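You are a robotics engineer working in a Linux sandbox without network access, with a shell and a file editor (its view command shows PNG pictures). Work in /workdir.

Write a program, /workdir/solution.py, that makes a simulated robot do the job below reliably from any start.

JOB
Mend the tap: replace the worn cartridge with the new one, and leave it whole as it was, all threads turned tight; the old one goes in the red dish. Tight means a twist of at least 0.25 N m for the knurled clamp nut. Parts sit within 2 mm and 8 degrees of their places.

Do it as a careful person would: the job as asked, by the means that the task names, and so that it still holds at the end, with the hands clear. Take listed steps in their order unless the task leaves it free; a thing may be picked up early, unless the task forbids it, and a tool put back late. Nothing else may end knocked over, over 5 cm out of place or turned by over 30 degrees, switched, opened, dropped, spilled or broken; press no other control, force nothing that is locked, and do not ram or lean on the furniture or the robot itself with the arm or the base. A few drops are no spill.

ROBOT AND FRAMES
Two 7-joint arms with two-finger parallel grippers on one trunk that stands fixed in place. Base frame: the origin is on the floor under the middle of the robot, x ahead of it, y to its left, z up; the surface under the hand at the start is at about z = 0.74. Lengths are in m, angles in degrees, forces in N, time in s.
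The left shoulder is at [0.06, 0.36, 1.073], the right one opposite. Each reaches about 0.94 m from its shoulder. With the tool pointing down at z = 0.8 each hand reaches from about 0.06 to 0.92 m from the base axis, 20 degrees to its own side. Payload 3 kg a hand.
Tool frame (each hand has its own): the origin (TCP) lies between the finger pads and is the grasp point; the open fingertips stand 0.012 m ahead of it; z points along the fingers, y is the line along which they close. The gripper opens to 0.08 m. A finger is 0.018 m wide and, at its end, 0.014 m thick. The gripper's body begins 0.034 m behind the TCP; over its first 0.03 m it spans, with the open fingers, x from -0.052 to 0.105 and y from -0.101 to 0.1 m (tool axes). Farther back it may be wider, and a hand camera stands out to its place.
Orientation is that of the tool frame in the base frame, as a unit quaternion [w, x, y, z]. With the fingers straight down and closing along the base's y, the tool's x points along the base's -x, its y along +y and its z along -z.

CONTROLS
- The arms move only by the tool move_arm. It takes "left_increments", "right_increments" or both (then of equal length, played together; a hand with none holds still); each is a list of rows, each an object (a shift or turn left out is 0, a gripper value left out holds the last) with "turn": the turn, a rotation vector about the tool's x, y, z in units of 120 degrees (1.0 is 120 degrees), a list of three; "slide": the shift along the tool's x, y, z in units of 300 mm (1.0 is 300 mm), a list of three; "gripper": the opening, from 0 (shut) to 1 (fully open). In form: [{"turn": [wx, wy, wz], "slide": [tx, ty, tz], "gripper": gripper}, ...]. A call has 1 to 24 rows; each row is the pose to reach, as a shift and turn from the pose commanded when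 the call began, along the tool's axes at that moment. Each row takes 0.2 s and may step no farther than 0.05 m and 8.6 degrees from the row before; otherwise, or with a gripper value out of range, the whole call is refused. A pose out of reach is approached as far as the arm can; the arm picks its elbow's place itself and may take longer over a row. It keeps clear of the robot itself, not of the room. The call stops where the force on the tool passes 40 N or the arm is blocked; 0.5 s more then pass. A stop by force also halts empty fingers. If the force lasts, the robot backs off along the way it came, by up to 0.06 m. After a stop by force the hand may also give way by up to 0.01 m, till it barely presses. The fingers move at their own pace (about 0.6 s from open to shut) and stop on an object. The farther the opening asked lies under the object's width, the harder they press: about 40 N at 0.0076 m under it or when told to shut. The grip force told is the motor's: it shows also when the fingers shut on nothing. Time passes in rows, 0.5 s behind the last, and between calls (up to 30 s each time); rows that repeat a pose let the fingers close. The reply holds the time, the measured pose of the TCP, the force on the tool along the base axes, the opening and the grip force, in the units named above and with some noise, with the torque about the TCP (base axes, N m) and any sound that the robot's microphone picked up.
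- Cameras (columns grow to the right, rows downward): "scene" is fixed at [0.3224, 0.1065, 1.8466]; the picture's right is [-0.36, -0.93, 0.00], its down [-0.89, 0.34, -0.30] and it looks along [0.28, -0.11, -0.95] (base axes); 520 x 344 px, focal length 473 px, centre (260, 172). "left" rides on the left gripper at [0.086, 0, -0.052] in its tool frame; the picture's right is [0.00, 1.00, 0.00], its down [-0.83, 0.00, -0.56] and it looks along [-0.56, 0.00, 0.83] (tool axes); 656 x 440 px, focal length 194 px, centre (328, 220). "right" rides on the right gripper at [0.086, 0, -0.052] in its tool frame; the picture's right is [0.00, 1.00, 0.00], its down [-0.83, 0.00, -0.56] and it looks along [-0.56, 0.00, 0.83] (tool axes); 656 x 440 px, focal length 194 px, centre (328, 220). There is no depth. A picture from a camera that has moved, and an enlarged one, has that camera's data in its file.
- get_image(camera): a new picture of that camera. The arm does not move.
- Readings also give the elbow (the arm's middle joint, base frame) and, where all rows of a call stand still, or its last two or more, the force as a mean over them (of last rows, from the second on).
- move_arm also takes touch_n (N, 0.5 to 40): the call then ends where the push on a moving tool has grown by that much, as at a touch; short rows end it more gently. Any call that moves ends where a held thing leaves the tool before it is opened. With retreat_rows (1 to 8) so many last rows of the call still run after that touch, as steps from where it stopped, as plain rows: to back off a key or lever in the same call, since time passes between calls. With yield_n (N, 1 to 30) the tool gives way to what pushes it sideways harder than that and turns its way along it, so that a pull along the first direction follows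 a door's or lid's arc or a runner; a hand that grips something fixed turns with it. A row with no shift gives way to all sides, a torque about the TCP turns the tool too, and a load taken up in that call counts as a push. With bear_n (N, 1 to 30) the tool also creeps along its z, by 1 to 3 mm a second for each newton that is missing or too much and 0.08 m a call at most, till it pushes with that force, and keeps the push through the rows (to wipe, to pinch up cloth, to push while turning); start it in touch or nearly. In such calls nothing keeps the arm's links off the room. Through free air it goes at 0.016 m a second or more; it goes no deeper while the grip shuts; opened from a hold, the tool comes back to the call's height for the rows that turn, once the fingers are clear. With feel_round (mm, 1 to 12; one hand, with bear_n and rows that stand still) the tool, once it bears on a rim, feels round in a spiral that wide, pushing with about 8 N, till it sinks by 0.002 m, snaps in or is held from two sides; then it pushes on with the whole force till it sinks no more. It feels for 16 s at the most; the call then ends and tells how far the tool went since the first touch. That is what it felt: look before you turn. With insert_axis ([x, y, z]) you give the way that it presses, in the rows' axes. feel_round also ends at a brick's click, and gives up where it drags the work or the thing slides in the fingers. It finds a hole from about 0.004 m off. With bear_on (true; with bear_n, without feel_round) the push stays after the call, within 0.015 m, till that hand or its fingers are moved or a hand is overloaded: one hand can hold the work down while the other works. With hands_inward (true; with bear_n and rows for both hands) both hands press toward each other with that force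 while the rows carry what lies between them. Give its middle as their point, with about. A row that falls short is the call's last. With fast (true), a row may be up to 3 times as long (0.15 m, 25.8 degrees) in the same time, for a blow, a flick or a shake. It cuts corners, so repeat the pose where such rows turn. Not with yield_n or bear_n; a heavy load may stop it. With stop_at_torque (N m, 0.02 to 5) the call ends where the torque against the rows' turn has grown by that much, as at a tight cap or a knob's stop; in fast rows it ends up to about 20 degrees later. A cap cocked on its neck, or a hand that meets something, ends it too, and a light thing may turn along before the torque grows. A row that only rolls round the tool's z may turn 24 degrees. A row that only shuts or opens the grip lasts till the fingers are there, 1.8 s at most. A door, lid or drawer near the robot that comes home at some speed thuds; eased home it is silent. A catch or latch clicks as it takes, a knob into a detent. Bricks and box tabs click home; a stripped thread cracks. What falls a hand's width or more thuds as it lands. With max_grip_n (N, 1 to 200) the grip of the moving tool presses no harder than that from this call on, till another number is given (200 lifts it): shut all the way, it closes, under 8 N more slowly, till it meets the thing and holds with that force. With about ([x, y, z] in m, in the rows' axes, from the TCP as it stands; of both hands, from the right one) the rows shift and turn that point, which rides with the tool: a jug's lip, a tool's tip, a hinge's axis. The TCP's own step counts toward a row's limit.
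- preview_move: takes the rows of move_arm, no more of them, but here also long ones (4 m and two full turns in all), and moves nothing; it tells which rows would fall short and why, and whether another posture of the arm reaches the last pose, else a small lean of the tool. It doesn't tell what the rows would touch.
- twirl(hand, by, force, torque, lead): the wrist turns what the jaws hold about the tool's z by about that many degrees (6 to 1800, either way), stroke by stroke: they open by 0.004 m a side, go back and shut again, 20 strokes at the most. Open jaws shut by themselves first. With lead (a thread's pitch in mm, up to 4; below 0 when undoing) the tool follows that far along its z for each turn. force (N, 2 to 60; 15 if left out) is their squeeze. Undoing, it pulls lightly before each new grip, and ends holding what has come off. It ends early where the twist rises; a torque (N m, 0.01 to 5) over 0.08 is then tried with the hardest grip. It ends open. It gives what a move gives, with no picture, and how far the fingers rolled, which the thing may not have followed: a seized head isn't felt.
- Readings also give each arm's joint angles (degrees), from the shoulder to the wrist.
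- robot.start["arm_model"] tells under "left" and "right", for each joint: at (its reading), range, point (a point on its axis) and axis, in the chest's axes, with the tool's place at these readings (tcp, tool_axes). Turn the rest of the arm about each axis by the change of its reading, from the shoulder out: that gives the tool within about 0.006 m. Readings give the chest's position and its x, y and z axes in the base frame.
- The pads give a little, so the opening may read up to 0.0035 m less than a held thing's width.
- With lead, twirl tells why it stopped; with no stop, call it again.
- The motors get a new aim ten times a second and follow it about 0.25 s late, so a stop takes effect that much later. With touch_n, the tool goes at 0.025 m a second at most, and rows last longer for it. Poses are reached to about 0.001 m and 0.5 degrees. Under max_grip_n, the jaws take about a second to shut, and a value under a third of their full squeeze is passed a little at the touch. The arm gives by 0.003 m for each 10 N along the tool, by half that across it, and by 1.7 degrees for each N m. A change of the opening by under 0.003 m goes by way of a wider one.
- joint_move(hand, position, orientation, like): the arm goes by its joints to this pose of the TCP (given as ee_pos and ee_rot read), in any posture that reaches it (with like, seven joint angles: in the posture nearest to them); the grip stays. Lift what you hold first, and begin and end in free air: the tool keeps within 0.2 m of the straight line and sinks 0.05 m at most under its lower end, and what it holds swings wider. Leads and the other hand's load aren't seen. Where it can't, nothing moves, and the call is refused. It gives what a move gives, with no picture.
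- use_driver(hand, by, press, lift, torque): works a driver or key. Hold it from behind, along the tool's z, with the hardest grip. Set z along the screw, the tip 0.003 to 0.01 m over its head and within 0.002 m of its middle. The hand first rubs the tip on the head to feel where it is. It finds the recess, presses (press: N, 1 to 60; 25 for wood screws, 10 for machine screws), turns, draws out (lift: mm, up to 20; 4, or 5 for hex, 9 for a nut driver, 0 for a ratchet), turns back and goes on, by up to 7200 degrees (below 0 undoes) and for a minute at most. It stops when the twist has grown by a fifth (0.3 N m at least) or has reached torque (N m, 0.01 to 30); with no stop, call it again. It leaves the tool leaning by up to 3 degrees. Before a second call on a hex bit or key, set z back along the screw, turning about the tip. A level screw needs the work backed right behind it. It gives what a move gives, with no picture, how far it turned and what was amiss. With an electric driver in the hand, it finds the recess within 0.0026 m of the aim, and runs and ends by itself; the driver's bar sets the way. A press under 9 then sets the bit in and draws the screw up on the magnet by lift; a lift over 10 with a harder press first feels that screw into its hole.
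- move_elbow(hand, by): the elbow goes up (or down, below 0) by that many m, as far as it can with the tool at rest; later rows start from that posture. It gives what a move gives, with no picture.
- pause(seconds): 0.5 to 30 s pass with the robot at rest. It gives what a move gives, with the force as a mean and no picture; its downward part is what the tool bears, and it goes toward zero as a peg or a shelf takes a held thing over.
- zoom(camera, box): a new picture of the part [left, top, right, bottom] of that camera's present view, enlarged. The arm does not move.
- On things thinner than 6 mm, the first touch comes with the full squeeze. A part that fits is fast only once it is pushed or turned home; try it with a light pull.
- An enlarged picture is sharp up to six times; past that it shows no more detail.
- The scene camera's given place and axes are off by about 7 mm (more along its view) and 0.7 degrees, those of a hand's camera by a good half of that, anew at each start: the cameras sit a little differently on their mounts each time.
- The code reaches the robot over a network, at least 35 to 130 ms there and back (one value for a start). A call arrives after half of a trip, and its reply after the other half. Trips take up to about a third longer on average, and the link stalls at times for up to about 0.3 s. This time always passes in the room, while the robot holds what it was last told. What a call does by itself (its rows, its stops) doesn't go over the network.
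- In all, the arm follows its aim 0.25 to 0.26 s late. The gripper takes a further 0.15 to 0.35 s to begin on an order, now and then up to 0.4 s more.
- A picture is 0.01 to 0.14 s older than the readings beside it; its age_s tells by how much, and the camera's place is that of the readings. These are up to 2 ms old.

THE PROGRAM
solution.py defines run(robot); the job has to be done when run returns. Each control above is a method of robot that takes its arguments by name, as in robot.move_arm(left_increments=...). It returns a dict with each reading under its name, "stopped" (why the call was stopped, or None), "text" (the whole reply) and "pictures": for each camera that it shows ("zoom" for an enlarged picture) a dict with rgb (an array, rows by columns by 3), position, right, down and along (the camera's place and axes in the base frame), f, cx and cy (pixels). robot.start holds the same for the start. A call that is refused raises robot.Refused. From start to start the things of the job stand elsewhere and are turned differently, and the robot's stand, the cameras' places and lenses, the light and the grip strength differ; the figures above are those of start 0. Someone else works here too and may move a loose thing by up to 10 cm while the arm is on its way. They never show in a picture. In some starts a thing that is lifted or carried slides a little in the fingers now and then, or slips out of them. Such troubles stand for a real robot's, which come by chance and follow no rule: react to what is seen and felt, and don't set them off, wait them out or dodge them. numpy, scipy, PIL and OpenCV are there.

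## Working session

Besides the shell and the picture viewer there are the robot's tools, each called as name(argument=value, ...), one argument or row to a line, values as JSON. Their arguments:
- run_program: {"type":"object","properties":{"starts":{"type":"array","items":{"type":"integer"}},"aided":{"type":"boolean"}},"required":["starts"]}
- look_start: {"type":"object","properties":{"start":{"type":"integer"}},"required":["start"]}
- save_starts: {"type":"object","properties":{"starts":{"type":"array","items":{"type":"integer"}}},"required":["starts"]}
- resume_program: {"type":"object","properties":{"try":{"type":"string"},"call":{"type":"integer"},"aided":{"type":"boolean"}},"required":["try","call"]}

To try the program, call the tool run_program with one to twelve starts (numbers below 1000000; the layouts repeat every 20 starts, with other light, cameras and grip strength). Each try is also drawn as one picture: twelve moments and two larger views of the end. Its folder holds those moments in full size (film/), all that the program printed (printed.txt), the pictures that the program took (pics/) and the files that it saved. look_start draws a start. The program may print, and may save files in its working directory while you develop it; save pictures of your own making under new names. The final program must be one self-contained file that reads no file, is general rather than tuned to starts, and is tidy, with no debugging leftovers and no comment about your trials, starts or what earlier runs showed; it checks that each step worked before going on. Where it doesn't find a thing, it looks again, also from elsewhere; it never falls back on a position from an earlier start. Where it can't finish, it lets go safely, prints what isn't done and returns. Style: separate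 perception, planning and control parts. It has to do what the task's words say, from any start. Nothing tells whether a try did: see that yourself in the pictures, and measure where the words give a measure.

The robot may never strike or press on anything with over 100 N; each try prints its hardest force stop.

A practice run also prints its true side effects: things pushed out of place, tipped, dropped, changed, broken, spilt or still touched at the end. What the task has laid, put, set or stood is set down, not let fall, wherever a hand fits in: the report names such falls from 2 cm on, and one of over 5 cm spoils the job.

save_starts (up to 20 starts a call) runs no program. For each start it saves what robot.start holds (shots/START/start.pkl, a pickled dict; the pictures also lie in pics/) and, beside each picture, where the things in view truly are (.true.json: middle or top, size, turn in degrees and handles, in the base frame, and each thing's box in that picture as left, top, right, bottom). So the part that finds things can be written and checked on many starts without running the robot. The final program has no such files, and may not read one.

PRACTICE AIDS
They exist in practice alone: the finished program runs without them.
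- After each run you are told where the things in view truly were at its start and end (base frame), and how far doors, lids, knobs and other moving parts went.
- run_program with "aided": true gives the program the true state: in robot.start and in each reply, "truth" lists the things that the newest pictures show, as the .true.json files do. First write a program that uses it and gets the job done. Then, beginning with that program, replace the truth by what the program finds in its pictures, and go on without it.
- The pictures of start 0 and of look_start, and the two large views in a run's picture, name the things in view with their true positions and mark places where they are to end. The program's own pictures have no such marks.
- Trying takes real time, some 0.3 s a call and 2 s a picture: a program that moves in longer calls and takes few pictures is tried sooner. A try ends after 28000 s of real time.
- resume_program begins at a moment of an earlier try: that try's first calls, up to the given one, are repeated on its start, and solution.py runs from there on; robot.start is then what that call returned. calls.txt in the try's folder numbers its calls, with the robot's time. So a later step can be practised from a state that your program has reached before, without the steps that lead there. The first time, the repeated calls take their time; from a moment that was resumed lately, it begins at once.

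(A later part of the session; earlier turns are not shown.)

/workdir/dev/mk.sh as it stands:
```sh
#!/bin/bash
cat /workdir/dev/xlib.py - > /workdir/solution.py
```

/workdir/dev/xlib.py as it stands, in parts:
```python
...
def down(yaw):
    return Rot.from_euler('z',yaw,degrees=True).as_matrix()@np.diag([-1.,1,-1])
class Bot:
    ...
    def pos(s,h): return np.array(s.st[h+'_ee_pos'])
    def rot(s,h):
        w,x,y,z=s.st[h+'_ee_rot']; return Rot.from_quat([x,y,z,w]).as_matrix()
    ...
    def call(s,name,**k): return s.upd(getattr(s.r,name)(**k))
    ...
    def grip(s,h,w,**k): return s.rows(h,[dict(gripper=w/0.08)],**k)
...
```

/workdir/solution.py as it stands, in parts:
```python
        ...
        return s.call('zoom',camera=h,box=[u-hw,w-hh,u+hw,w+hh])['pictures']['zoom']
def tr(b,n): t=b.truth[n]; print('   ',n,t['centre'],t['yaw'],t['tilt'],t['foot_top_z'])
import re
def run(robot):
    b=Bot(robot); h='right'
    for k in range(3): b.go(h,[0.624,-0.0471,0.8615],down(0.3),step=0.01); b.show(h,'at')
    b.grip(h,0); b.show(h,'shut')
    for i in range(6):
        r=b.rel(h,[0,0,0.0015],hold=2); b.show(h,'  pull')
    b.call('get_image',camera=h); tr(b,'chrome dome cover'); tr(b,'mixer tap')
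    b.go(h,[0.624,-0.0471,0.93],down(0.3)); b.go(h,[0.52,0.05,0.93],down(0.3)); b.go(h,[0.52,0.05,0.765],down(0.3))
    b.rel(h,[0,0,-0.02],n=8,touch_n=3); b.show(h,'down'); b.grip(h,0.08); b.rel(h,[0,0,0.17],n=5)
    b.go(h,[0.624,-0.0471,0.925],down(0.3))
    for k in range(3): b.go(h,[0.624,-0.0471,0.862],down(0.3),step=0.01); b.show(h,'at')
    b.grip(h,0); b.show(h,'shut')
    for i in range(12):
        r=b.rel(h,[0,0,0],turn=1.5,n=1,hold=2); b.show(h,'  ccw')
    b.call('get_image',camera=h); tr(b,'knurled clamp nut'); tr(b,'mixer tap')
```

resume_program(
  try="004_start0",
  call=31,
  aided=true,
)

```text
start 0: the program ran to its end; ended at 84 s after 35 calls; force stops 0; side effects: mixer nut is still touched; picture: runs/022_start0/film.png
truly, at the start (base frame, m): mixer tap middle [0.615, -0.073, 0.798], turned -109.0 degrees; new cartridge middle [0.51, 0.344, 0.777], turned -99.0 degrees; chrome dome cover middle [0.624, -0.047, 0.859], turned -109.0 degrees; tap lever middle [0.613, -0.08, 0.892], turned -109.0 degrees; mixer scrap top [0.663, -0.288, 0.744], turned -88.0 degrees; red dish middle [0.663, -0.288, 0.751], turned -88.0 degrees; grey parts tray middle [0.655, 0.255, 0.746], turned -90.0 degrees
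truly, at the end (base frame, m): mixer tap middle [0.615, -0.073, 0.798], turned -109.0 degrees; new cartridge middle [0.51, 0.344, 0.777], turned -99.0 degrees; chrome dome cover middle [0.521, 0.049, 0.752], turned -109.0 degrees; knurled clamp nut middle [0.624, -0.047, 0.855], turned -88.0 degrees; tap lever middle [0.459, -0.133, 0.758], turned -109.0 degrees; worn cartridge middle [0.624, -0.047, 0.857], turned -109.0 degrees; mixer scrap top [0.663, -0.288, 0.744], turned -88.0 degrees; red dish middle [0.663, -0.288, 0.751], turned -88.0 degrees; tap leaflet middle [0.91, -0.007, 0.873], turned -93.0 degrees; grey parts tray middle [0.655, 0.255, 0.746], turned -90.0 degrees
w=0.11 z=[-0.    0.11] F=[-0.6, -0.4, 0.8] T=[-0.01, -0.01, -0.01] w=0.0799 g=0.0 q7=35.6 stop=None 
at             t=66.3 p=[ 0.6234 -0.0469  0.8619] yaw=0.57 z=[-0.    0.11] F=[-0.5, 0.2, 0.3] T=[-0.02, 0.01, 0.03] w=0.0799 g=0.0 q7=35.2 stop=None 
at             t=67.2 p=[ 0.6239 -0.0469  0.8624] yaw=0.11 z=[-0.11 -0.34] F=[-0.7, 1.0, -0.4] T=[-0.03, 0.03, -0.04] w=0.0799 g=0.0 q7=35.9 stop=None 
shut           t=68.9 p=[ 0.6247 -0.0471  0.8623] yaw=-0.11 z=[ 0.11 -0.11] F=[2.9, 0.2, 0.2] T=[0.18, 0.09, -0.17] w=0.0474 g=40.6 q7=35.9 stop=None 
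  ccw          t=70.1 p=[ 0.6246 -0.0471  0.8623] yaw=1.38 z=[ 0.23 -0.11] F=[3.4, 0.4, 1.0] T=[-0.05, 0.01, -0.15] w=0.0474 g=39.2 q7=34.7 stop=None 
  ccw          t=71.4 p=[ 0.6246 -0.0471  0.8623] yaw=3.09 z=[ 0.35 -0.11] F=[2.7, -0.7, 1.1] T=[-0.1, -0.06, -0.1] w=0.0474 g=39.6 q7=33.2 stop=None 
  ccw          t=72.6 p=[ 0.6245 -0.047   0.8623] yaw=4.36 z=[ 0.35 -0.1 ] F=[2.4, -0.1, 0.8] T=[0.06, 0.04, -0.05] w=0.0473 g=39.6 q7=32.0 stop=None 
  ccw          t=73.8 p=[ 0.6244 -0.047   0.8623] yaw=6.19 z=[ 0.35 -0.1 ] F=[2.8, 0.1, 0.1] T=[-0.04, -0.03, -0.04] w=0.0473 g=39.2 q7=30.4 stop=None 
  ccw          t=75.1 p=[ 0.6244 -0.047   0.8624] yaw=7.57 z=[ 0.24 -0.21] F=[-1.0, -2.2, 1.2] T=[0.02, 0.02, -0.06] w=0.0472 g=38.6 q7=29.1 stop=None 
  ccw          t=76.3 p=[ 0.6247 -0.0469  0.8624] yaw=9.06 z=[ 0.26 -0.32] F=[-0.5, -2.9, 2.8] T=[-0.02, -0.01, 0.06] w=0.0468 g=38.1 q7=27.8 stop=None 
  ccw          t=77.5 p=[ 0.6247 -0.0469  0.8624] yaw=10.91 z=[ 0.26 -0.32] F=[3.0, -0.7, 2.3] T=[0.06, 0.1, 0.01] w=0.0468 g=38.3 q7=26.2 stop=None 
  ccw          t=78.8 p=[ 0.6247 -0.0469  0.8624] yaw=12.17 z=[ 0.37 -0.19] F=[2.0, -2.2, 1.8] T=[0.05, 0.04, -0.03] w=0.0468 g=37.7 q7=25.0 stop=None 
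  ccw          t=80.0 p=[ 0.6247 -0.0469  0.8624] yaw=13.67 z=[ 0.37 -0.19] F=[2.3, -2.7, 2.3] T=[0.03, 0.06, 0.02] w=0.0468 g=38.1 q7=23.6 stop=None 
  ccw          t=81.2 p=[ 0.6247 -0.0468  0.8624] yaw=15.18 z=[ 0.48 -0.17] F=[4.4, -0.9, -0.8] T=[0.04, -0.04, 0.01] w=0.0468 g=38.2 q7=22.3 stop=None 
  ccw          t=82.5 p=[ 0.6247 -0.0468  0.8624] yaw=16.68 z=[ 0.49 -0.16] F=[2.5, -0.9, 0.2] T=[0.0, -0.08, 0.03] w=0.0468 g=38.0 q7=20.9 stop=None 
  ccw          t=83.7 p=[ 0.6247 -0.0468  0.8625] yaw=18.30 z=[ 0.38 -0.17] F=[3.3, -1.1, 1.3] T=[0.05, 0.09, 0.03] w=0.0468 g=39.1 q7=19.4 stop=None 
    knurled clamp nut [0.624, -0.047, 0.855] -88.0 0 [0.848, 0.862]
    mixer tap [0.615, -0.073, 0.798] -109.0 0 [0.74, 0.857]
```

```bash
cd /workdir; cut -c1-230 runs/022_start0/printed.txt
```

```text
at             t=42.2 p=[ 0.6234 -0.0475  0.8619] yaw=0.34 z=[ 0.   -0.23] F=[0.7, -0.4, 1.1] T=[0.0, 0.0, -0.01] w=0.0795 g=0.1 q7=35.9 stop=None 
at             t=43.1 p=[ 0.6244 -0.0469  0.8615] yaw=0.34 z=[0.23 0.34] F=[-0.8, -0.4, 0.1] T=[0.02, 0.03, 0.0] w=0.0795 g=0.0 q7=35.7 stop=None 
at             t=43.9 p=[ 0.6237 -0.0467  0.8614] yaw=-0.34 z=[ 0.11 -0.23] F=[-0.1, 0.1, 0.2] T=[-0.01, -0.01, 0.01] w=0.0795 g=0.0 q7=36.5 stop=None 
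shut           t=45.6 p=[ 0.6236 -0.0469  0.8612] yaw=0.11 z=[ 0.   -0.23] F=[-1.0, 0.2, 0.0] T=[0.02, 0.02, 0.01] w=0.055 g=39.5 q7=36.1 stop=None 
  pull         t=46.9 p=[ 0.6238 -0.0472  0.8616] yaw=0.11 z=[ 0.   -0.23] F=[-2.2, -0.3, -0.4] T=[0.0, 0.0, 0.0] w=0.055 g=40.0 q7=36.1 stop=None 
  pull         t=48.1 p=[ 0.6236 -0.0472  0.8638] yaw=0.11 z=[ 0.   -0.23] F=[-0.8, 0.8, 0.2] T=[0.0, 0.01, 0.04] w=0.055 g=40.0 q7=36.0 stop=None 
  pull         t=49.3 p=[ 0.6234 -0.047   0.8656] yaw=0.11 z=[ 0.   -0.23] F=[0.2, -0.7, -0.5] T=[0.0, -0.02, -0.02] w=0.055 g=40.5 q7=36.0 stop=None 
  pull         t=50.6 p=[ 0.6235 -0.0467  0.8668] yaw=0.11 z=[ 0.   -0.23] F=[0.8, 0.1, -0.4] T=[-0.01, 0.02, 0.03] w=0.055 g=39.8 q7=36.0 stop=None 
  pull         t=51.8 p=[ 0.6234 -0.0471  0.8685] yaw=0.11 z=[ 0.   -0.23] F=[-0.3, 0.0, -0.9] T=[-0.01, 0.0, 0.02] w=0.055 g=40.3 q7=36.0 stop=None 
  pull         t=53.0 p=[ 0.6236 -0.0468  0.8704] yaw=0.11 z=[ 0.   -0.23] F=[0.3, 0.4, -0.1] T=[0.0, -0.02, 0.01] w=0.055 g=39.8 q7=35.9 stop=None 
    chrome dome cover [0.624, -0.047, 0.868] -109.0 0 [0.856, 0.881]
    mixer tap [0.615, -0.073, 0.798] -109.0 0 [0.74, 0.857]
down           t=59.1 p=[0.5204 0.0492 0.7545] yaw=0.46 z=[0.11 0.12] F=[0.0, 0.4, -0.2] T=[-0.01, -0.02, 0.0] w=0.055 g=40.0 q7=52.8 stop=stopped in row 6 (right hand): the force on the tool changed 
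at             t=65.5 p=[ 0.6245 -0.0473  0.862 ] yaw=0.11 z=[-0.    0.11] F=[-0.6, -0.4, 0.8] T=[-0.01, -0.01, -0.01] w=0.0799 g=0.0 q7=35.6 stop=None 
at             t=66.3 p=[ 0.6234 -0.0469  0.8619] yaw=0.57 z=[-0.    0.11] F=[-0.5, 0.2, 0.3] T=[-0.02, 0.01, 0.03] w=0.0799 g=0.0 q7=35.2 stop=None 
at             t=67.2 p=[ 0.6239 -0.0469  0.8624] yaw=0.11 z=[-0.11 -0.34] F=[-0.7, 1.0, -0.4] T=[-0.03, 0.03, -0.04] w=0.0799 g=0.0 q7=35.9 stop=None 
shut           t=68.9 p=[ 0.6247 -0.0471  0.8623] yaw=-0.11 z=[ 0.11 -0.11] F=[2.9, 0.2, 0.2] T=[0.18, 0.09, -0.17] w=0.0474 g=40.6 q7=35.9 stop=None 
  ccw          t=70.1 p=[ 0.6246 -0.0471  0.8623] yaw=1.38 z=[ 0.23 -0.11] F=[3.4, 0.4, 1.0] T=[-0.05, 0.01, -0.15] w=0.0474 g=39.2 q7=34.7 stop=None 
  ccw          t=71.4 p=[ 0.6246 -0.0471  0.8623] yaw=3.09 z=[ 0.35 -0.11] F=[2.7, -0.7, 1.1] T=[-0.1, -0.06, -0.1] w=0.0474 g=39.6 q7=33.2 stop=None 
  ccw          t=72.6 p=[ 0.6245 -0.047   0.8623] yaw=4.36 z=[ 0.35 -0.1 ] F=[2.4, -0.1, 0.8] T=[0.06, 0.04, -0.05] w=0.0473 g=39.6 q7=32.0 stop=None 
  ccw          t=73.8 p=[ 0.6244 -0.047   0.8623] yaw=6.19 z=[ 0.35 -0.1 ] F=[2.8, 0.1, 0.1] T=[-0.04, -0.03, -0.04] w=0.0473 g=39.2 q7=30.4 stop=None 
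  ccw          t=75.1 p=[ 0.6244 -0.047   0.8624] yaw=7.57 z=[ 0.24 -0.21] F=[-1.0, -2.2, 1.2] T=[0.02, 0.02, -0.06] w=0.0472 g=38.6 q7=29.1 stop=None 
  ccw          t=76.3 p=[ 0.6247 -0.0469  0.8624] yaw=9.06 z=[ 0.26 -0.32] F=[-0.5, -2.9, 2.8] T=[-0.02, -0.01, 0.06] w=0.0468 g=38.1 q7=27.8 stop=None 
  ccw          t=77.5 p=[ 0.6247 -0.0469  0.8624] yaw=10.91 z=[ 0.26 -0.32] F=[3.0, -0.7, 2.3] T=[0.06, 0.1, 0.01] w=0.0468 g=38.3 q7=26.2 stop=None 
  ccw          t=78.8 p=[ 0.6247 -0.0469  0.8624] yaw=12.17 z=[ 0.37 -0.19] F=[2.0, -2.2, 1.8] T=[0.05, 0.04, -0.03] w=0.0468 g=37.7 q7=25.0 stop=None 
  ccw          t=80.0 p=[ 0.6247 -0.0469  0.8624] yaw=13.67 z=[ 0.37 -0.19] F=[2.3, -2.7, 2.3] T=[0.03, 0.06, 0.02] w=0.0468 g=38.1 q7=23.6 stop=None 
  ccw          t=81.2 p=[ 0.6247 -0.0468  0.8624] yaw=15.18 z=[ 0.48 -0.17] F=[4.4, -0.9, -0.8] T=[0.04, -0.04, 0.01] w=0.0468 g=38.2 q7=22.3 stop=None 
  ccw          t=82.5 p=[ 0.6247 -0.0468  0.8624] yaw=16.68 z=[ 0.49 -0.16] F=[2.5, -0.9, 0.2] T=[0.0, -0.08, 0.03] w=0.0468 g=38.0 q7=20.9 stop=None 
  ccw          t=83.7 p=[ 0.6247 -0.0468  0.8625] yaw=18.30 z=[ 0.38 -0.17] F=[3.3, -1.1, 1.3] T=[0.05, 0.09, 0.03] w=0.0468 g=39.1 q7=19.4 stop=None 
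    knurled clamp nut [0.624, -0.047, 0.855] -88.0 0 [0.848, 0.862]
    mixer tap [0.615, -0.073, 0.798] -109.0 0 [0.74, 0.857]
```

```bash
cd /workdir; dev/mk.sh <<'E'
def run(robot):
    b=Bot(robot); h='right'
    P=b.pos(h).copy(); R=down(0)
    def mv(p,Rn,n,hold=0,tag='',**k):
        nonlocal P,R
        d=R.T@(np.array(p)-P); w=Rot.from_matrix(R.T@Rn).as_rotvec(degrees=True)
        rows=[dict(slide=list(d*i/n/0.3),turn=list(w*i/n/120)) for i in range(1,n+1)]
        t=time.time(); b.rows(h,rows+[rows[-1]]*hold,**k); P=np.array(p,float); R=Rn
        print(f'{tag:8s}',((b.pos(h)-P)*1000).round(1),Rot.from_matrix(b.rot(h)@R.T).as_rotvec(degrees=True).round(2),b.st['t'],round(time.time()-t,1))
    A=np.array([0.55,-0.25,0.9])
    mv(A,down(0),8,tag='long')
    for i in range(3): mv(A,down(0),1,tag='same')
    for i in range(2): mv(A,down(0),1,hold=4,tag='same4')
    for i in range(2):
        b.call('pause',seconds=1); print('pause   ',((b.pos(h)-P)*1000).round(1))
    for i in range(6): mv(A-[0,0,0.002*(i+1)],down(0),1,tag='down2')
    for i in range(4): mv(P+[0.0003,0,0],down(0),1,tag='x.3')
    for i in range(4): mv(P+[0,0.0001,0],down(0),1,tag='y.1')
    for i in range(4):
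        mv(A+[0,0,0.05],down(0),2,tag='up'); mv(A,down(0),2,tag='dn')
    for i in range(4):
        mv(A+[0,0,0.02],down(0),2,tag='up'); mv(A,down(0),8,tag='dn touch',touch_n=3)
    for i in range(3):
        mv(A+[0.05,0.1,0.05],down(60),8,tag='far'); mv(A,down(0),8,hold=2,tag='back')
    for i in range(2):
        mv(A+[0.05,0.1,0.05],down(60),3,tag='fast',fast=True); mv(A,down(0),3,hold=1,tag='fastbk',fast=True)
    for i in range(3):
        b.grip(h,0.05 if i%2==0 else 0.08); print('grip    ',((b.pos(h)-P)*1000).round(1),b.st['t'])
E
```

```text
(no output)
```

run_program(
  starts=[0],
  aided=true,
)

```text
start 0: the program ran to its end; ended at 70 s after 51 calls; force stops 0; side effects: none; picture: runs/023_start0/film.png
truly, at the start (base frame, m): mixer tap middle [0.615, -0.073, 0.798], turned -109.0 degrees; new cartridge middle [0.51, 0.344, 0.777], turned -99.0 degrees; chrome dome cover middle [0.624, -0.047, 0.859], turned -109.0 degrees; tap lever middle [0.613, -0.08, 0.892], turned -109.0 degrees; mixer scrap top [0.663, -0.288, 0.744], turned -88.0 degrees; red dish middle [0.663, -0.288, 0.751], turned -88.0 degrees; grey parts tray middle [0.655, 0.255, 0.746], turned -90.0 degrees
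truly, at the end (base frame, m): mixer tap middle [0.615, -0.073, 0.798], turned -109.0 degrees; new cartridge middle [0.51, 0.344, 0.777], turned -99.0 degrees; chrome dome cover middle [0.624, -0.047, 0.859], turned -109.0 degrees; tap lever middle [0.613, -0.08, 0.892], turned -109.0 degrees; mixer scrap top [0.663, -0.288, 0.744], turned -88.0 degrees; red dish middle [0.663, -0.288, 0.751], turned -88.0 degrees; paddle wheel middle [0.875, -0.445, 0.769], turned -100.0 degrees; grey parts tray middle [0.655, 0.255, 0.746], turned -90.0 degrees; tap leaflet middle [0.91, -0.007, 0.873], turned -93.0 degrees
long     [ 0.9 -0.5  0.5] [0. 0. 0.] 2.2 1.9
same     [ 1.  -0.4  0.7] [0. 0. 0.] 3.0 0.7
same     [ 1.  -0.5  0.6] [0. 0. 0.] 3.8 0.7
same     [ 1.  -0.4  0.6] [0. 0. 0.] 4.7 0.7
same4    [ 1.  -0.4  0.6] [0. 0. 0.] 6.3 1.2
same4    [ 1.  -0.4  0.6] [0. 0. 0.] 7.9 1.5
pause    [ 1.  -0.5  0.6]
pause    [ 1.  -0.4  0.6]
down2    [ 0.6 -0.1 -0.4] [0. 0. 0.] 12.0 0.5
down2    [ 0.3 -0.3 -0.2] [0. 0. 0.] 12.9 1.1
down2    [-0.5  0.2  0. ] [0. 0. 0.] 13.7 0.5
down2    [-0.4  0.1 -0.2] [0. 0. 0.] 14.5 0.5
down2    [-0.6  0.   0.4] [0. 0. 0.] 15.3 0.5
down2    [-0.6  0.3  0.4] [0. 0. 0.] 16.2 0.6
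x.3      [ 0.  -0.4  0.7] [0. 0. 0.] 17.0 0.5
x.3      [-0.3 -0.3  0.7] [0. 0. 0.] 17.8 0.6
x.3      [-0.6 -0.3  0.7] [0. 0. 0.] 18.7 1.0
x.3      [-0.9 -0.3  0.7] [0. 0. 0.] 19.5 0.5
y.1      [-0.9 -0.4  0.7] [0. 0. 0.] 20.3 0.5
y.1      [-0.9 -0.5  0.7] [0. 0. 0.] 21.2 0.6
y.1      [-0.3  0.6  0.4] [0. 0. 0.] 22.1 0.5
y.1      [-0.4  0.4  0.4] [0. 0. 0.] 22.9 0.5
up       [ 0.8 -0.8 -0.3] [0. 0. 0.] 23.9 0.7
dn       [-0.1 -0.3  0.5] [0. 0. 0.] 24.9 1.1
up       [-0.6 -0.3 -0.4] [0. 0. 0.] 26.0 0.6
dn       [-0.9 -0.6 -0.1] [0. 0. 0.] 27.0 0.7
up       [-0.8  0.3  0.7] [0. 0. 0.] 28.0 0.7
dn       [-0.5  0.5  0.9] [0. 0. 0.] 29.1 0.6
up       [-0.4  0.1  1.3] [0. 0. 0.] 30.1 1.1
dn       [0.  0.6 0.9] [0. 0. 0.] 31.1 0.6
up       [-0.3  0.3  1. ] [0. 0. 0.] 32.2 0.7
dn touch [ 0.4  0.2 -0.2] [0. 0. 0.] 34.4 1.4
up       [ 0.1  0.4 -0.4] [0. 0. 0.] 35.4 1.1
dn touch [0.4 0.6 0.6] [0. 0. 0.] 37.7 1.3
up       [-0.2 -0.3 -0.1] [0. 0. 0.] 38.7 0.6
dn touch [0.5 0.4 0.3] [0. 0. 0.] 40.9 1.3
up       [-0.1  0.2  0.3] [0. 0. 0.] 42.0 1.3
dn touch [0.4 0.4 0.5] [0. 0. 0.] 44.2 1.3
far      [0.7 0.2 0.1] [-0.06  0.1   0.  ] 46.4 1.4
back     [ 0.1 -0.5  0.5] [ 0.   -0.23  0.11] 49.1 2.3
far      [-0.8  1.   1. ] [-0.31  0.08  0.1 ] 51.3 1.3
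back     [-0.3  0.2 -0.3] [ 0.   -0.11  0.  ] 53.9 1.7
far      [ 0.6 -0.1 -0.4] [0.1  0.06 0.1 ] 56.2 1.9
back     [ 0.2  0.2 -0.2] [-0.11 -0.11  0.11] 58.8 2.0
fast     [ 0.2 -0.4 -0.6] [0.04 0.16 0.1 ] 60.2 0.9
fastbk   [ 0.2  0.2 -0.6] [-0.23  0.    0.  ] 61.7 1.4
fast     [-0.9 -0.5 -0.1] [-0.1  -0.06  0.  ] 63.8 1.3
fastbk   [-0.9 -0.9  0.4] [ 0.11 -0.23 -0.11] 65.2 1.0
grip     [-0.9 -1.   0.4] 66.4
grip     [-0.4  0.1  0.6] 68.4
grip     [-0.5  0.1  0.6] 69.6
```

```bash
cd /workdir; cut -c1-230 runs/023_start0/printed.txt
```

```text
long     [ 0.9 -0.5  0.5] [0. 0. 0.] 2.2 1.9
same     [ 1.  -0.4  0.7] [0. 0. 0.] 3.0 0.7
same     [ 1.  -0.5  0.6] [0. 0. 0.] 3.8 0.7
same     [ 1.  -0.4  0.6] [0. 0. 0.] 4.7 0.7
same4    [ 1.  -0.4  0.6] [0. 0. 0.] 6.3 1.2
same4    [ 1.  -0.4  0.6] [0. 0. 0.] 7.9 1.5
pause    [ 1.  -0.5  0.6]
pause    [ 1.  -0.4  0.6]
down2    [ 0.6 -0.1 -0.4] [0. 0. 0.] 12.0 0.5
down2    [ 0.3 -0.3 -0.2] [0. 0. 0.] 12.9 1.1
down2    [-0.5  0.2  0. ] [0. 0. 0.] 13.7 0.5
down2    [-0.4  0.1 -0.2] [0. 0. 0.] 14.5 0.5
down2    [-0.6  0.   0.4] [0. 0. 0.] 15.3 0.5
down2    [-0.6  0.3  0.4] [0. 0. 0.] 16.2 0.6
x.3      [ 0.  -0.4  0.7] [0. 0. 0.] 17.0 0.5
x.3      [-0.3 -0.3  0.7] [0. 0. 0.] 17.8 0.6
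x.3      [-0.6 -0.3  0.7] [0. 0. 0.] 18.7 1.0
x.3      [-0.9 -0.3  0.7] [0. 0. 0.] 19.5 0.5
y.1      [-0.9 -0.4  0.7] [0. 0. 0.] 20.3 0.5
y.1      [-0.9 -0.5  0.7] [0. 0. 0.] 21.2 0.6
y.1      [-0.3  0.6  0.4] [0. 0. 0.] 22.1 0.5
y.1      [-0.4  0.4  0.4] [0. 0. 0.] 22.9 0.5
up       [ 0.8 -0.8 -0.3] [0. 0. 0.] 23.9 0.7
dn       [-0.1 -0.3  0.5] [0. 0. 0.] 24.9 1.1
up       [-0.6 -0.3 -0.4] [0. 0. 0.] 26.0 0.6
dn       [-0.9 -0.6 -0.1] [0. 0. 0.] 27.0 0.7
up       [-0.8  0.3  0.7] [0. 0. 0.] 28.0 0.7
dn       [-0.5  0.5  0.9] [0. 0. 0.] 29.1 0.6
up       [-0.4  0.1  1.3] [0. 0. 0.] 30.1 1.1
dn       [0.  0.6 0.9] [0. 0. 0.] 31.1 0.6
up       [-0.3  0.3  1. ] [0. 0. 0.] 32.2 0.7
dn touch [ 0.4  0.2 -0.2] [0. 0. 0.] 34.4 1.4
up       [ 0.1  0.4 -0.4] [0. 0. 0.] 35.4 1.1
dn touch [0.4 0.6 0.6] [0. 0. 0.] 37.7 1.3
up       [-0.2 -0.3 -0.1] [0. 0. 0.] 38.7 0.6
dn touch [0.5 0.4 0.3] [0. 0. 0.] 40.9 1.3
up       [-0.1  0.2  0.3] [0. 0. 0.] 42.0 1.3
dn touch [0.4 0.4 0.5] [0. 0. 0.] 44.2 1.3
far      [0.7 0.2 0.1] [-0.06  0.1   0.  ] 46.4 1.4
back     [ 0.1 -0.5  0.5] [ 0.   -0.23  0.11] 49.1 2.3
far      [-0.8  1.   1. ] [-0.31  0.08  0.1 ] 51.3 1.3
back     [-0.3  0.2 -0.3] [ 0.   -0.11  0.  ] 53.9 1.7
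far      [ 0.6 -0.1 -0.4] [0.1  0.06 0.1 ] 56.2 1.9
back     [ 0.2  0.2 -0.2] [-0.11 -0.11  0.11] 58.8 2.0
fast     [ 0.2 -0.4 -0.6] [0.04 0.16 0.1 ] 60.2 0.9
fastbk   [ 0.2  0.2 -0.6] [-0.23  0.    0.  ] 61.7 1.4
fast     [-0.9 -0.5 -0.1] [-0.1  -0.06  0.  ] 63.8 1.3
fastbk   [-0.9 -0.9  0.4] [ 0.11 -0.23 -0.11] 65.2 1.0
grip     [-0.9 -1.   0.4] 66.4
grip     [-0.4  0.1  0.6] 68.4
grip     [-0.5  0.1  0.6] 69.6
```

```bash
cd /workdir; python - <<'E'
import json,numpy as np,pickle
np.set_printoptions(precision=3,suppress=True,linewidth=170)
for s in range(20):
    T={}
    for c in ('scene','left','right'):
        for t in json.load(open(f'shots/{s}/pics/000_{c}.true.json'))['things']: T[t['name']]=t
    d=pickle.load(open(f'shots/{s}/start.pkl','rb'))
    t=T['mixer tap']; a=np.radians(t['yaw']); ax=np.array(t['centre'][:2])-0.0275*np.array([np.cos(a),np.sin(a)])
    L=T.get('tap leaflet'); 
    if L:
        b=np.radians(L['yaw']); n=np.array([-np.sin(b),np.cos(b)]); front=(np.array(L['centre'][:2])-ax)@n-0.0965
    c=np.array(T['new cartridge']['centre'][:2]) if 'new cartridge' in T else np.array([np.nan]*2)
    R=np.array([.06,-.36]);Ls=np.array([.06,.36])
    cams=[]
    for h in ('left','right'):
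        p=d['pictures'][h]; from scipy.spatial.transform import Rotation as Rot
        w,x,y,z=d[h+'_ee_rot']; M=Rot.from_quat([x,y,z,w]).as_matrix()
        cams+=[M.T@(np.array(p['position'])-d[h+'_ee_pos']),M.T@np.array(p['along']),round(p['f'])]
    print(s,ax,t['yaw'],'leaf',round(front,3),L['yaw'] if L else None,'cart',c,'R',np.linalg.norm(c-R).round(2),'Ltap',np.linalg.norm(ax-Ls).round(2),np.array(d['left_ee_pos']),np.array(d['right_ee_pos']))
    print('      ',*cams)
E
```

```text
Traceback (most recent call last):
  File "<stdin>", line 19, in <module>
NameError: name 'front' is not defined. Did you mean: 'print'?
```

```bash
cd /workdir; python - <<'E'
import json,numpy as np,pickle
np.set_printoptions(precision=3,suppress=True,linewidth=170)
for s in range(20):
    T={}
    for c in ('scene','left','right'):
        for t in json.load(open(f'shots/{s}/pics/000_{c}.true.json'))['things']: T[t['name']]=t
    d=pickle.load(open(f'shots/{s}/start.pkl','rb'))
    t=T['mixer tap']; a=np.radians(t['yaw']); ax=np.array(t['centre'][:2])-0.0275*np.array([np.cos(a),np.sin(a)])
    L=T.get('tap leaflet'); front=np.nan
    if L:
        b=np.radians(L['yaw']); n=np.array([-np.sin(b),np.cos(b)]); front=(np.array(L['centre'][:2])-ax)@n-0.0965
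    c=np.array(T['new cartridge']['centre'][:2]) if 'new cartridge' in T else np.array([np.nan]*2)
    R=np.array([.06,-.36]);Ls=np.array([.06,.36])
    cams=[]
    for h in ('left','right'):
        p=d['pictures'][h]; from scipy.spatial.transform import Rotation as Rot
        w,x,y,z=d[h+'_ee_rot']; M=Rot.from_quat([x,y,z,w]).as_matrix()
        cams+=[M.T@(np.array(p['position'])-d[h+'_ee_pos']),M.T@np.array(p['along']),round(p['f'])]
    print(s,ax,t['yaw'],'leaf',round(front,3),L['yaw'] if L else None,'cart',c,'R',np.linalg.norm(c-R).round(2),'Ltap',np.linalg.norm(ax-Ls).round(2),np.array(d['left_ee_pos']),np.array(d['right_ee_pos']))
    print('      ',*cams)
E
```

```text
0 [ 0.624 -0.047] -109.0 leaf nan None cart [0.51  0.344] R 0.84 Ltap 0.7 [0.607 0.202 1.15 ] [ 0.626 -0.232  1.139]
       [ 0.086 -0.001 -0.052] [-0.562 -0.001  0.827] 194 [ 0.087  0.001 -0.053] [-0.562 -0.001  0.827] 194
1 [ 0.516 -0.12 ] -49.0 leaf 0.17 -77.0 cart [0.532 0.33 ] R 0.84 Ltap 0.66 [0.675 0.108 1.126] [ 0.463 -0.281  1.144]
       [ 0.085  0.002 -0.051] [-0.562 -0.     0.827] 194 [ 0.088 -0.001 -0.053] [-0.562 -0.     0.827] 194
2 [0.695 0.017] -58.0 leaf nan None cart [0.667 0.37 ] R 0.95 Ltap 0.72 [0.5   0.279 1.182] [ 0.648 -0.226  1.186]
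       [ 0.088  0.    -0.053] [-0.562  0.     0.827] 194 [ 0.085 -0.001 -0.053] [-0.562  0.     0.827] 194
3 [ 0.622 -0.014] -130.0 leaf nan None cart [0.566 0.241] R 0.79 Ltap 0.67 [0.546 0.162 1.153] [ 0.562 -0.31   1.152]
       [ 0.087 -0.001 -0.053] [-0.561  0.001  0.828] 194 [ 0.085  0.001 -0.053] [-0.561  0.001  0.828] 194
4 [ 0.582 -0.109] -108.0 leaf nan None cart [0.649 0.149] R 0.78 Ltap 0.7 [0.406 0.061 1.093] [ 0.518 -0.328  1.183]
       [ 0.086 -0.001 -0.053] [-0.563 -0.     0.826] 194 [ 0.086  0.002 -0.053] [-0.563 -0.     0.827] 194
5 [ 0.444 -0.018] -42.0 leaf nan None cart [0.47  0.427] R 0.89 Ltap 0.54 [0.528 0.202 1.149] [ 0.492 -0.223  1.188]
       [ 0.086 -0.001 -0.053] [-0.561 -0.     0.828] 194 [ 0.086  0.001 -0.053] [-0.561 -0.     0.828] 194
6 [ 0.606 -0.113] -90.0 leaf nan None cart [0.727 0.149] R 0.84 Ltap 0.72 [0.51  0.132 1.139] [ 0.463 -0.287  1.139]
       [ 0.087  0.001 -0.053] [-0.561 -0.001  0.827] 194 [ 0.087 -0.001 -0.053] [-0.561 -0.001  0.828] 194
7 [0.562 0.011] -62.0 leaf nan None cart [0.514 0.362] R 0.85 Ltap 0.61 [0.515 0.223 1.152] [ 0.558 -0.207  1.133]
       [ 0.085  0.001 -0.053] [-0.562 -0.001  0.827] 194 [ 0.088  0.    -0.053] [-0.562 -0.001  0.827] 194
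8 [ 0.615 -0.127] -132.0 leaf 0.2 -84.0 cart [0.741 0.006] R 0.77 Ltap 0.74 [0.582 0.139 1.121] [ 0.463 -0.401  1.17 ]
       [ 0.085  0.    -0.052] [-0.562 -0.001  0.827] 194 [ 0.087  0.    -0.053] [-0.562 -0.001  0.827] 194
9 [ 0.675 -0.072] -97.0 leaf nan None cart [0.651 0.265] R 0.86 Ltap 0.75 [0.57  0.141 1.134] [ 0.538 -0.361  1.131]
       [ 0.088 -0.    -0.052] [-0.561 -0.001  0.828] 194 [ 0.086 -0.    -0.052] [-0.561 -0.002  0.828] 194
10 [ 0.716 -0.089] -113.0 leaf 0.165 -78.0 cart [0.656 0.114] R 0.76 Ltap 0.79 [0.663 0.195 1.108] [ 0.428 -0.293  1.138]
       [ 0.088  0.001 -0.053] [-0.562 -0.001  0.827] 194 [ 0.085 -0.001 -0.053] [-0.562 -0.     0.827] 194
11 [0.626 0.052] -141.0 leaf nan None cart [0.482 0.315] R 0.8 Ltap 0.64 [0.564 0.37  1.16 ] [ 0.507 -0.201  1.154]
       [ 0.087  0.002 -0.053] [-0.563  0.     0.826] 194 [ 0.087 -0.002 -0.053] [-0.563  0.     0.826] 194
12 [ 0.498 -0.006] -66.0 leaf 0.216 -76.0 cart [0.559 0.183] R 0.74 Ltap 0.57 [0.614 0.172 1.119] [ 0.614 -0.216  1.144]
       [ 0.086  0.001 -0.053] [-0.562  0.001  0.827] 194 [ 0.088 -0.001 -0.053] [-0.562  0.001  0.827] 194
13 [ 0.58  -0.105] -131.0 leaf nan None cart [0.554 0.131] R 0.7 Ltap 0.7 [0.333 0.045 1.144] [ 0.494 -0.286  1.145]
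       [ 0.087 -0.    -0.053] [-0.563  0.002  0.827] 194 [ 0.085  0.    -0.053] [-0.562  0.002  0.827] 194
14 [0.667 0.076] -52.0 leaf nan None cart [0.612 0.51 ] R 1.03 Ltap 0.67 [0.494 0.244 1.099] [ 0.664 -0.159  1.154]
       [ 0.087 -0.001 -0.053] [-0.562  0.001  0.827] 194 [ 0.085  0.    -0.053] [-0.562 -0.     0.827] 194
15 [ 0.716 -0.048] -116.0 leaf nan None cart [0.756 0.134] R 0.85 Ltap 0.77 [0.485 0.177 1.128] [ 0.48  -0.298  1.104]
       [ 0.087 -0.001 -0.052] [-0.563  0.     0.827] 194 [ 0.086  0.001 -0.053] [-0.563  0.     0.827] 194
16 [0.546 0.026] -97.0 leaf nan None cart [0.572 0.305] R 0.84 Ltap 0.59 [0.544 0.334 1.139] [ 0.551 -0.224  1.101]
       [ 0.085  0.    -0.053] [-0.562 -0.001  0.827] 194 [ 0.088  0.    -0.053] [-0.562 -0.001  0.827] 194
17 [ 0.642 -0.074] -87.0 leaf nan None cart [0.67 0.12] R 0.78 Ltap 0.73 [0.609 0.175 1.132] [ 0.512 -0.332  1.163]
       [ 0.088 -0.001 -0.053] [-0.563 -0.001  0.827] 194 [ 0.085  0.    -0.053] [-0.563 -0.001  0.827] 194
18 [ 0.58  -0.025] -51.0 leaf nan None cart [0.406 0.255] R 0.71 Ltap 0.65 [0.58  0.226 1.193] [ 0.561 -0.205  1.095]
       [ 0.085  0.001 -0.053] [-0.562  0.     0.827] 194 [ 0.088 -0.001 -0.053] [-0.562  0.     0.827] 194
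19 [0.452 0.015] -53.0 leaf 0.29 -103.0 cart [0.413 0.273] R 0.72 Ltap 0.52 [0.497 0.234 1.117] [ 0.614 -0.208  1.09 ]
       [ 0.086 -0.001 -0.053] [-0.562  0.     0.827] 194 [ 0.086  0.002 -0.053] [-0.562 -0.     0.827] 194
```

```bash
cd /workdir; cat > dev/ctl.py <<'E'
import numpy as np, time, pickle, re
from scipy.spatial.transform import Rotation as Rot
np.set_printoptions(precision=4,suppress=True,linewidth=160)
UP=np.array([0,0,1.])
def attitude(yaw,lean=0.):
    return Rot.from_euler('ZY',[yaw,-lean],degrees=True).as_matrix()@np.diag([-1.,1,-1])
def unit(yaw): return np.array([np.cos(np.radians(yaw)),np.sin(np.radians(yaw)),0])
def wrap(a,period=360): return (a+period/2)%period-period/2
class Link:
    def __init__(s,robot):
        s.robot=robot; s.state=dict(robot.start); s.truth={}; s.n=0; s.heard=''; s.note(robot.start)
    def note(s,r):
        s.state.update(r); s.heard=r.get('heard') or ''
        for t in r.get('truth',[]) or []: s.truth[t['name']]=t
        if s.heard: print('      heard',s.heard,'call',s.n,'t',r['t'])
        if r.get('stopped') and 'as much as was asked' not in r['stopped']: print('      stopped',r['stopped'][:150],'call',s.n)
        return r
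    def call(s,name,**k):
        s.n+=1
        return s.note(getattr(s.robot,name)(**k))
class Arm:
    def __init__(s,link,side):
        s.link,s.side=link,side; s.sign=1 if side=='left' else -1
        s.shoulder=np.array([0.06,0.36*s.sign,1.073]); s.resync()
    def read(s,k): return s.link.state[s.side+'_'+k]
    @property
    def pos(s): return np.array(s.read('ee_pos'))
    @property
    def rot(s):
        w,x,y,z=s.read('ee_rot'); return Rot.from_quat([x,y,z,w]).as_matrix()
    @property
    def width(s): return s.read('gripper_width')
    def azimuth(s,p): return np.degrees(np.arctan2(p[1]-s.shoulder[1],p[0]-s.shoulder[0]))
    def angles(s,R):
        yaw=np.degrees(np.arctan2(-R[0,1],R[1,1])); lean=np.degrees(np.arctan2(R[:,2]@unit(yaw),-R[2,2]))
        est=s.azimuth(s.pos)+s.sign*s.read('joint angles')[6]
        return est+wrap(yaw-est),lean
    @property
    def yaw(s): return s.angles(s.rot)[0]
    def resync(s): s.aim,s.aim_rot,s.doubt=s.pos,s.rot,1.0
    def show(s,tag=''):
        print(f"{tag:12s} #{s.link.n} t={s.link.state['t']:.1f} p={s.pos} yaw={s.yaw:.1f} z={np.degrees(s.rot[:2,2]).round(1)} F={s.read('wrist_force')} T={s.read('ft_torque')} w={s.width} g={s.read('grasp_force')} q7={s.read('joint angles')[6]}")
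    def play(s,poses,grip=None,**opt):
        rows=[]
        for p,R in poses:
            row=dict(slide=list(s.aim_rot.T@(p-s.aim)/0.3),turn=list(Rot.from_matrix(s.aim_rot.T@R).as_rotvec(degrees=True)/120))
            if grip is not None: row['gripper']=grip/0.08
            rows.append(row)
        r=s.link.call('move_arm',**{s.side+'_increments':rows},**opt)
        start=s.aim; s.aim,s.aim_rot=poses[-1]
        if r['stopped'] or 'bear_n' in opt: s.resync()
        elif np.linalg.norm(s.read('wrist_force'))<2.5:
            way=np.linalg.norm(s.aim-start)
            if np.linalg.norm(s.pos-s.aim)>0.004: print('   FELL SHORT',s.pos,s.aim); s.resync()
            elif way>0.0015:
                s.doubt+=0.01+(4*way)**2; k=s.doubt/(s.doubt+1); s.doubt*=1-k
                s.aim=s.aim+k*(s.pos-s.aim)
                s.aim_rot=Rot.from_rotvec(k*Rot.from_matrix(s.rot@s.aim_rot.T).as_rotvec()).as_matrix()@s.aim_rot
        return r
    def move(s,pos=None,yaw=None,lean=0.,step=0.045,hold=0,**opt):
        pos=s.aim if pos is None else np.array(pos,float)
        while True:
            y0,l0=s.angles(s.aim_rot); y1=y0 if yaw is None else yaw
            n=max(1,int(np.ceil(max(np.linalg.norm(pos-s.aim)/step,np.hypot(y1-y0,lean-l0)/8))))
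            m=min(n,21)
            poses=[(s.aim+(pos-s.aim)*i/n,attitude(y0+(y1-y0)*i/n,l0+(lean-l0)*i/n)) for i in range(1,m+1)]
            r=s.play(poses+poses[-1:]*hold*(m==n),**opt)
            if m==n or r['stopped'] or np.linalg.norm(s.pos-poses[-1][0])>0.004: return r
    def grip(s,w,**opt): return s.link.call('move_arm',**{s.side+'_increments':[dict(gripper=w/0.08)]},**opt)
    def yaw_for(s,pos,yaw,period=360,near=None):
        mid=s.azimuth(pos)-45*s.sign
        near=mid if near is None else near
        return near+wrap(yaw-near,period)
    def look(s,P,size):
        R=s.rot; c=s.pos+R@np.array([0.086,0,-0.052]); v=R.T@(np.array(P)-c)
        z=v@np.array([-.5622,0,.827]); u=328+193.5*v[1]/z; w=220+193.5*(v@np.array([-.827,0,-.5622]))/z
        hh=min(220,max(440/12,193.5*size/z/2)); hw=hh*656/440
        u=np.clip(u,hw,656-hw); w=np.clip(w,hh,440-hh)
        return s.link.call('zoom',camera=s.side,box=[u-hw,w-hh,u+hw,w+hh])['pictures']['zoom']
E
cat > dev/aided.py <<'E'
LOG=[]
NAMES=dict(lever='tap lever',dome='chrome dome cover',nut='knurled clamp nut',old='worn cartridge',new='new cartridge')
GRIP=dict(lever=0.017,dome=0.0145,nut=0.0145,old=0.052,new=0.052)
SEAT=dict(lever=0.134,dome=0.107,nut=0.108,old=0.080,new=0.080)
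OPEN=dict(lever=0.07,dome=0.08,nut=0.075,old=0.06,new=0.06)
ZT=0.74
def run(robot):
    L=Link(robot); A=dict(left=Arm(L,'left'),right=Arm(L,'right')); R=A['right']; T=L.truth
    def snap(a,tag,P=None,size=None):
        pic=a.look(P,size) if P is not None else L.call('get_image',camera=a.side)['pictures'][a.side]
        LOG.append(dict(tag=tag,call=L.n,side=a.side,pos=a.pos,rot=a.rot,width=a.width,pic=pic,truth={k:dict(v) for k,v in T.items()}))
    def where(n):
        t=T[NAMES[n]]; p=np.array(t['centre']); p[2]=t['foot_top_z'][0]
        if n=='lever': p-=0.0345*unit(t['yaw'])
        return p,t['yaw'],t['tilt']
    def inhand(a,n,tag):
        snap(a,f'held {n} {tag}',a.pos+a.rot@[0,0,0.01 if n in('old','new') else 0],0.09)
        p,y,tilt=where(n); o=a.rot.T@(p-a.pos)
        print(f'   held {n} {tag}: off {(o*1000).round(1)} yaw {wrap(y-a.yaw):.1f} tilt {tilt} w {a.width}')
        if a.width<0.01: raise RuntimeError('lost')
        return p-a.pos
    def travel(a,p,yaw,z=0.965):
        if a.pos[2]<z-0.005: a.move([*a.aim[:2],z])
        a.move([p[0],p[1],max(z,p[2])],yaw)
    def fetch(a,n,yaw_of):
        for k in range(3):
            p,y,tilt=where(n); yaw=yaw_of(p,y)
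            travel(a,p,yaw); a.move(p+UP*(GRIP[n]+0.10),grip=OPEN[n],hold=1)
            snap(a,'hover '+n,p+UP*0.02,0.11)
            q=where(n)[0]
            if np.linalg.norm(q-p)>0.003: print('   MOVED at hover',n,p,q); continue
            a.move(p+UP*(GRIP[n]+0.04)); a.move(p+UP*GRIP[n],step=0.005,touch_n=5)
            snap(a,'at '+n,p+UP*GRIP[n],0.10)
            q=where(n)[0]
            if np.linalg.norm(q-p)>0.003: print('   MOVED at grasp',n,p,q); continue
            a.grip(0,max_grip_n=200); a.show('shut '+n)
            a.move(a.aim+UP*0.02,step=0.005); a.move([*a.aim[:2],0.965])
            return inhand(a,n,'lifted')
    def put(a,n,p,yaw):
        travel(a,p,yaw); a.move(p+UP*(GRIP[n]+0.012)); inhand(a,n,'low')
        a.move(p+UP*(GRIP[n]-0.008),step=0.002,touch_n=3); a.show('down '+n)
        a.grip(OPEN[n]); a.move(a.aim+UP*0.10); snap(a,'put '+n,p+UP*0.02,0.11); print('   put',n,where(n))
    def spot(taken):
        obst=[(np.array(T[k]['centre'][:2]),r) for k,r in [('mixer tap',0.11),('red dish',0.075),('grey parts tray',0.13),('new cartridge',0.04)] if k in T]+[(t[:2],0.05) for t in taken]
        best=None
        for x in np.arange(0.49,0.70,0.01):
            for y in np.arange(-0.56,0.1,0.01):
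                c=min(np.hypot(x-o[0],y-o[1])-r for o,r in obst); d=np.hypot(x-.06,y+.36)
                sc=min(c,0.08)-0.03*np.hypot(x-axis[0],y-axis[1])
                if d<0.72 and (best is None or sc>best[0]): best=(sc,x,y)
        return np.array([best[1],best[2],ZT])
    def tap():
        t=T['mixer tap']; return np.array([*(np.array(t['centre'])-0.0275*unit(t['yaw']))[:2],ZT]),t['yaw']
    try:
        for a,y in ((A['left'],0.28),(R,-0.25)):
            a.move([*a.aim[:2],max(1.15,a.aim[2])]); a.move([0.49,y,1.15],0); snap(a,'overview')
        A['left'].move([0.42,0.45,1.15])
        axis,ty=tap(); axis[:2]=(axis[:2]+where('dome')[0][:2]+where('lever')[0][:2])/3; off=axis-tap()[0]
        for yaw,lean,h,back in [(-50,0,0.27,0),(20,-22,0.25,0.05),(90,15,0.25,0.05),(160,0,0.27,0),(ty+180,0,0.21,0)]:
            R.move(axis+UP*h-back*unit(yaw)*np.sign(lean),yaw,lean,hold=1); snap(R,'calib',axis+UP*0.08+0.01*unit(ty),0.16)
        taken=[]
        def at_tap(a,n,yaw):
            nonlocal axis,ty
            travel(a,axis,yaw); snap(a,'tap '+n,axis+UP*0.07,0.15); p,ty=tap()
            if np.linalg.norm(p+off-axis)>0.0012: print('   TAP MOVED',p+off-axis); axis=p+off
        for n in ('lever','dome','nut','old'):
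            yaw=R.yaw_for(axis,ty+180) if n in('lever','old') else 60
            at_tap(R,n,yaw); g=axis+UP*(SEAT[n]+GRIP[n])
            R.move(g+UP*0.04,grip=OPEN[n]); R.move(g,step=0.005,touch_n=5); snap(R,'attap '+n,g,0.10); R.show('at '+n)
            if n=='nut':
                for k in range(4):
                    r=L.call('twirl',hand='right',by=-1500,force=20,lead=-2); R.resync(); R.show('twirl'); print('    ',r.get('fingers rolled'),r.get('strokes'),r['text'][:200].split('\n')[0])
                    if 'come off' in r['text']: break
            R.grip(0,max_grip_n=200); R.show('shut '+n)
            R.move(R.aim+UP*(0.045 if n=='old' else 0.035),step=0.004); R.move([*R.aim[:2],0.965]); inhand(R,n,'lifted')
            if n=='old': p=np.array(T['mixer scrap']['top']); put(R,n,p,R.yaw_for(p,60))
            else:
                p=spot(taken); taken+=[p]+([p+0.05*unit(-90)] if n=='lever' else []); put(R,n,p,90 if n=='lever' else 60)
        c=where('new')[0]
        a=R if np.linalg.norm(c[:2]-R.shoulder[:2])<0.775 else A['left']
        if a is not R: R.move([*R.aim[:2],1.0]); R.move([0.42,-0.45,1.1],30)
        for n in ('new','nut','dome','lever'):
            if n=='new': o=fetch(a,n,lambda p,y:a.yaw_for(p,y,180))
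            elif n=='lever': o=fetch(a,n,lambda p,y:a.yaw_for(p,y+180))
            else: o=fetch(a,n,lambda p,y:60)
            rel=wrap(where(n)[1]-a.yaw)
            yaw=a.yaw_for(axis,ty-rel,180) if n=='new' else a.yaw_for(axis,ty-rel) if n=='lever' else 60
            at_tap(a,n,yaw); o=inhand(a,n,'above'); o[:2]*=np.linalg.norm(o[:2])>0.0013
            g=axis+UP*SEAT[n]-o
            a.move(g+UP*dict(new=0.043,nut=0.05,dome=0.05,lever=0.025)[n],hold=1); a.show('over '+n); inhand(a,n,'over')
            a.move(g-UP*0.006,step=0.003,touch_n=4); a.show('touch '+n); print('      gap',((a.pos-g)*1000).round(1))
            for k in range(3):
                if a.pos[2]<g[2]+(0.0085 if n=='nut' else 0.002): break
                a.move(g-UP*0.006,step=0.003,touch_n=8+3*k); a.show('  more '+n); print('      gap',((a.pos-g)*1000).round(1))
            if n=='nut':
                for k in range(4):
                    r=L.call('twirl',hand='right',by=1500,force=20,lead=2,torque=0.4); R.resync(); R.show('twirl'); print('    ',r.get('fingers rolled'),r.get('strokes'),r['text'][:200].split('\n')[0])
                    if 'rose' in r['text']: break
            a.grip(OPEN[n]); snap(a,'seated '+n,g,0.10); print('   seated',n,where(n),tap(),axis)
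            a.move([*a.aim[:2],0.965]); snap(a,'after '+n,axis+UP*0.07,0.15)
            if a is not R: a.move([0.42,0.45,1.15],0); a=R
        R.move([0.45,-0.3,1.1],30)
    except RuntimeError as e:
        print('ERR',e); snap(R,'lost')
    finally:
        pickle.dump(LOG,open('log.pkl','wb'))
E
cat dev/ctl.py dev/aided.py > solution.py
```

```text
(no output)
```

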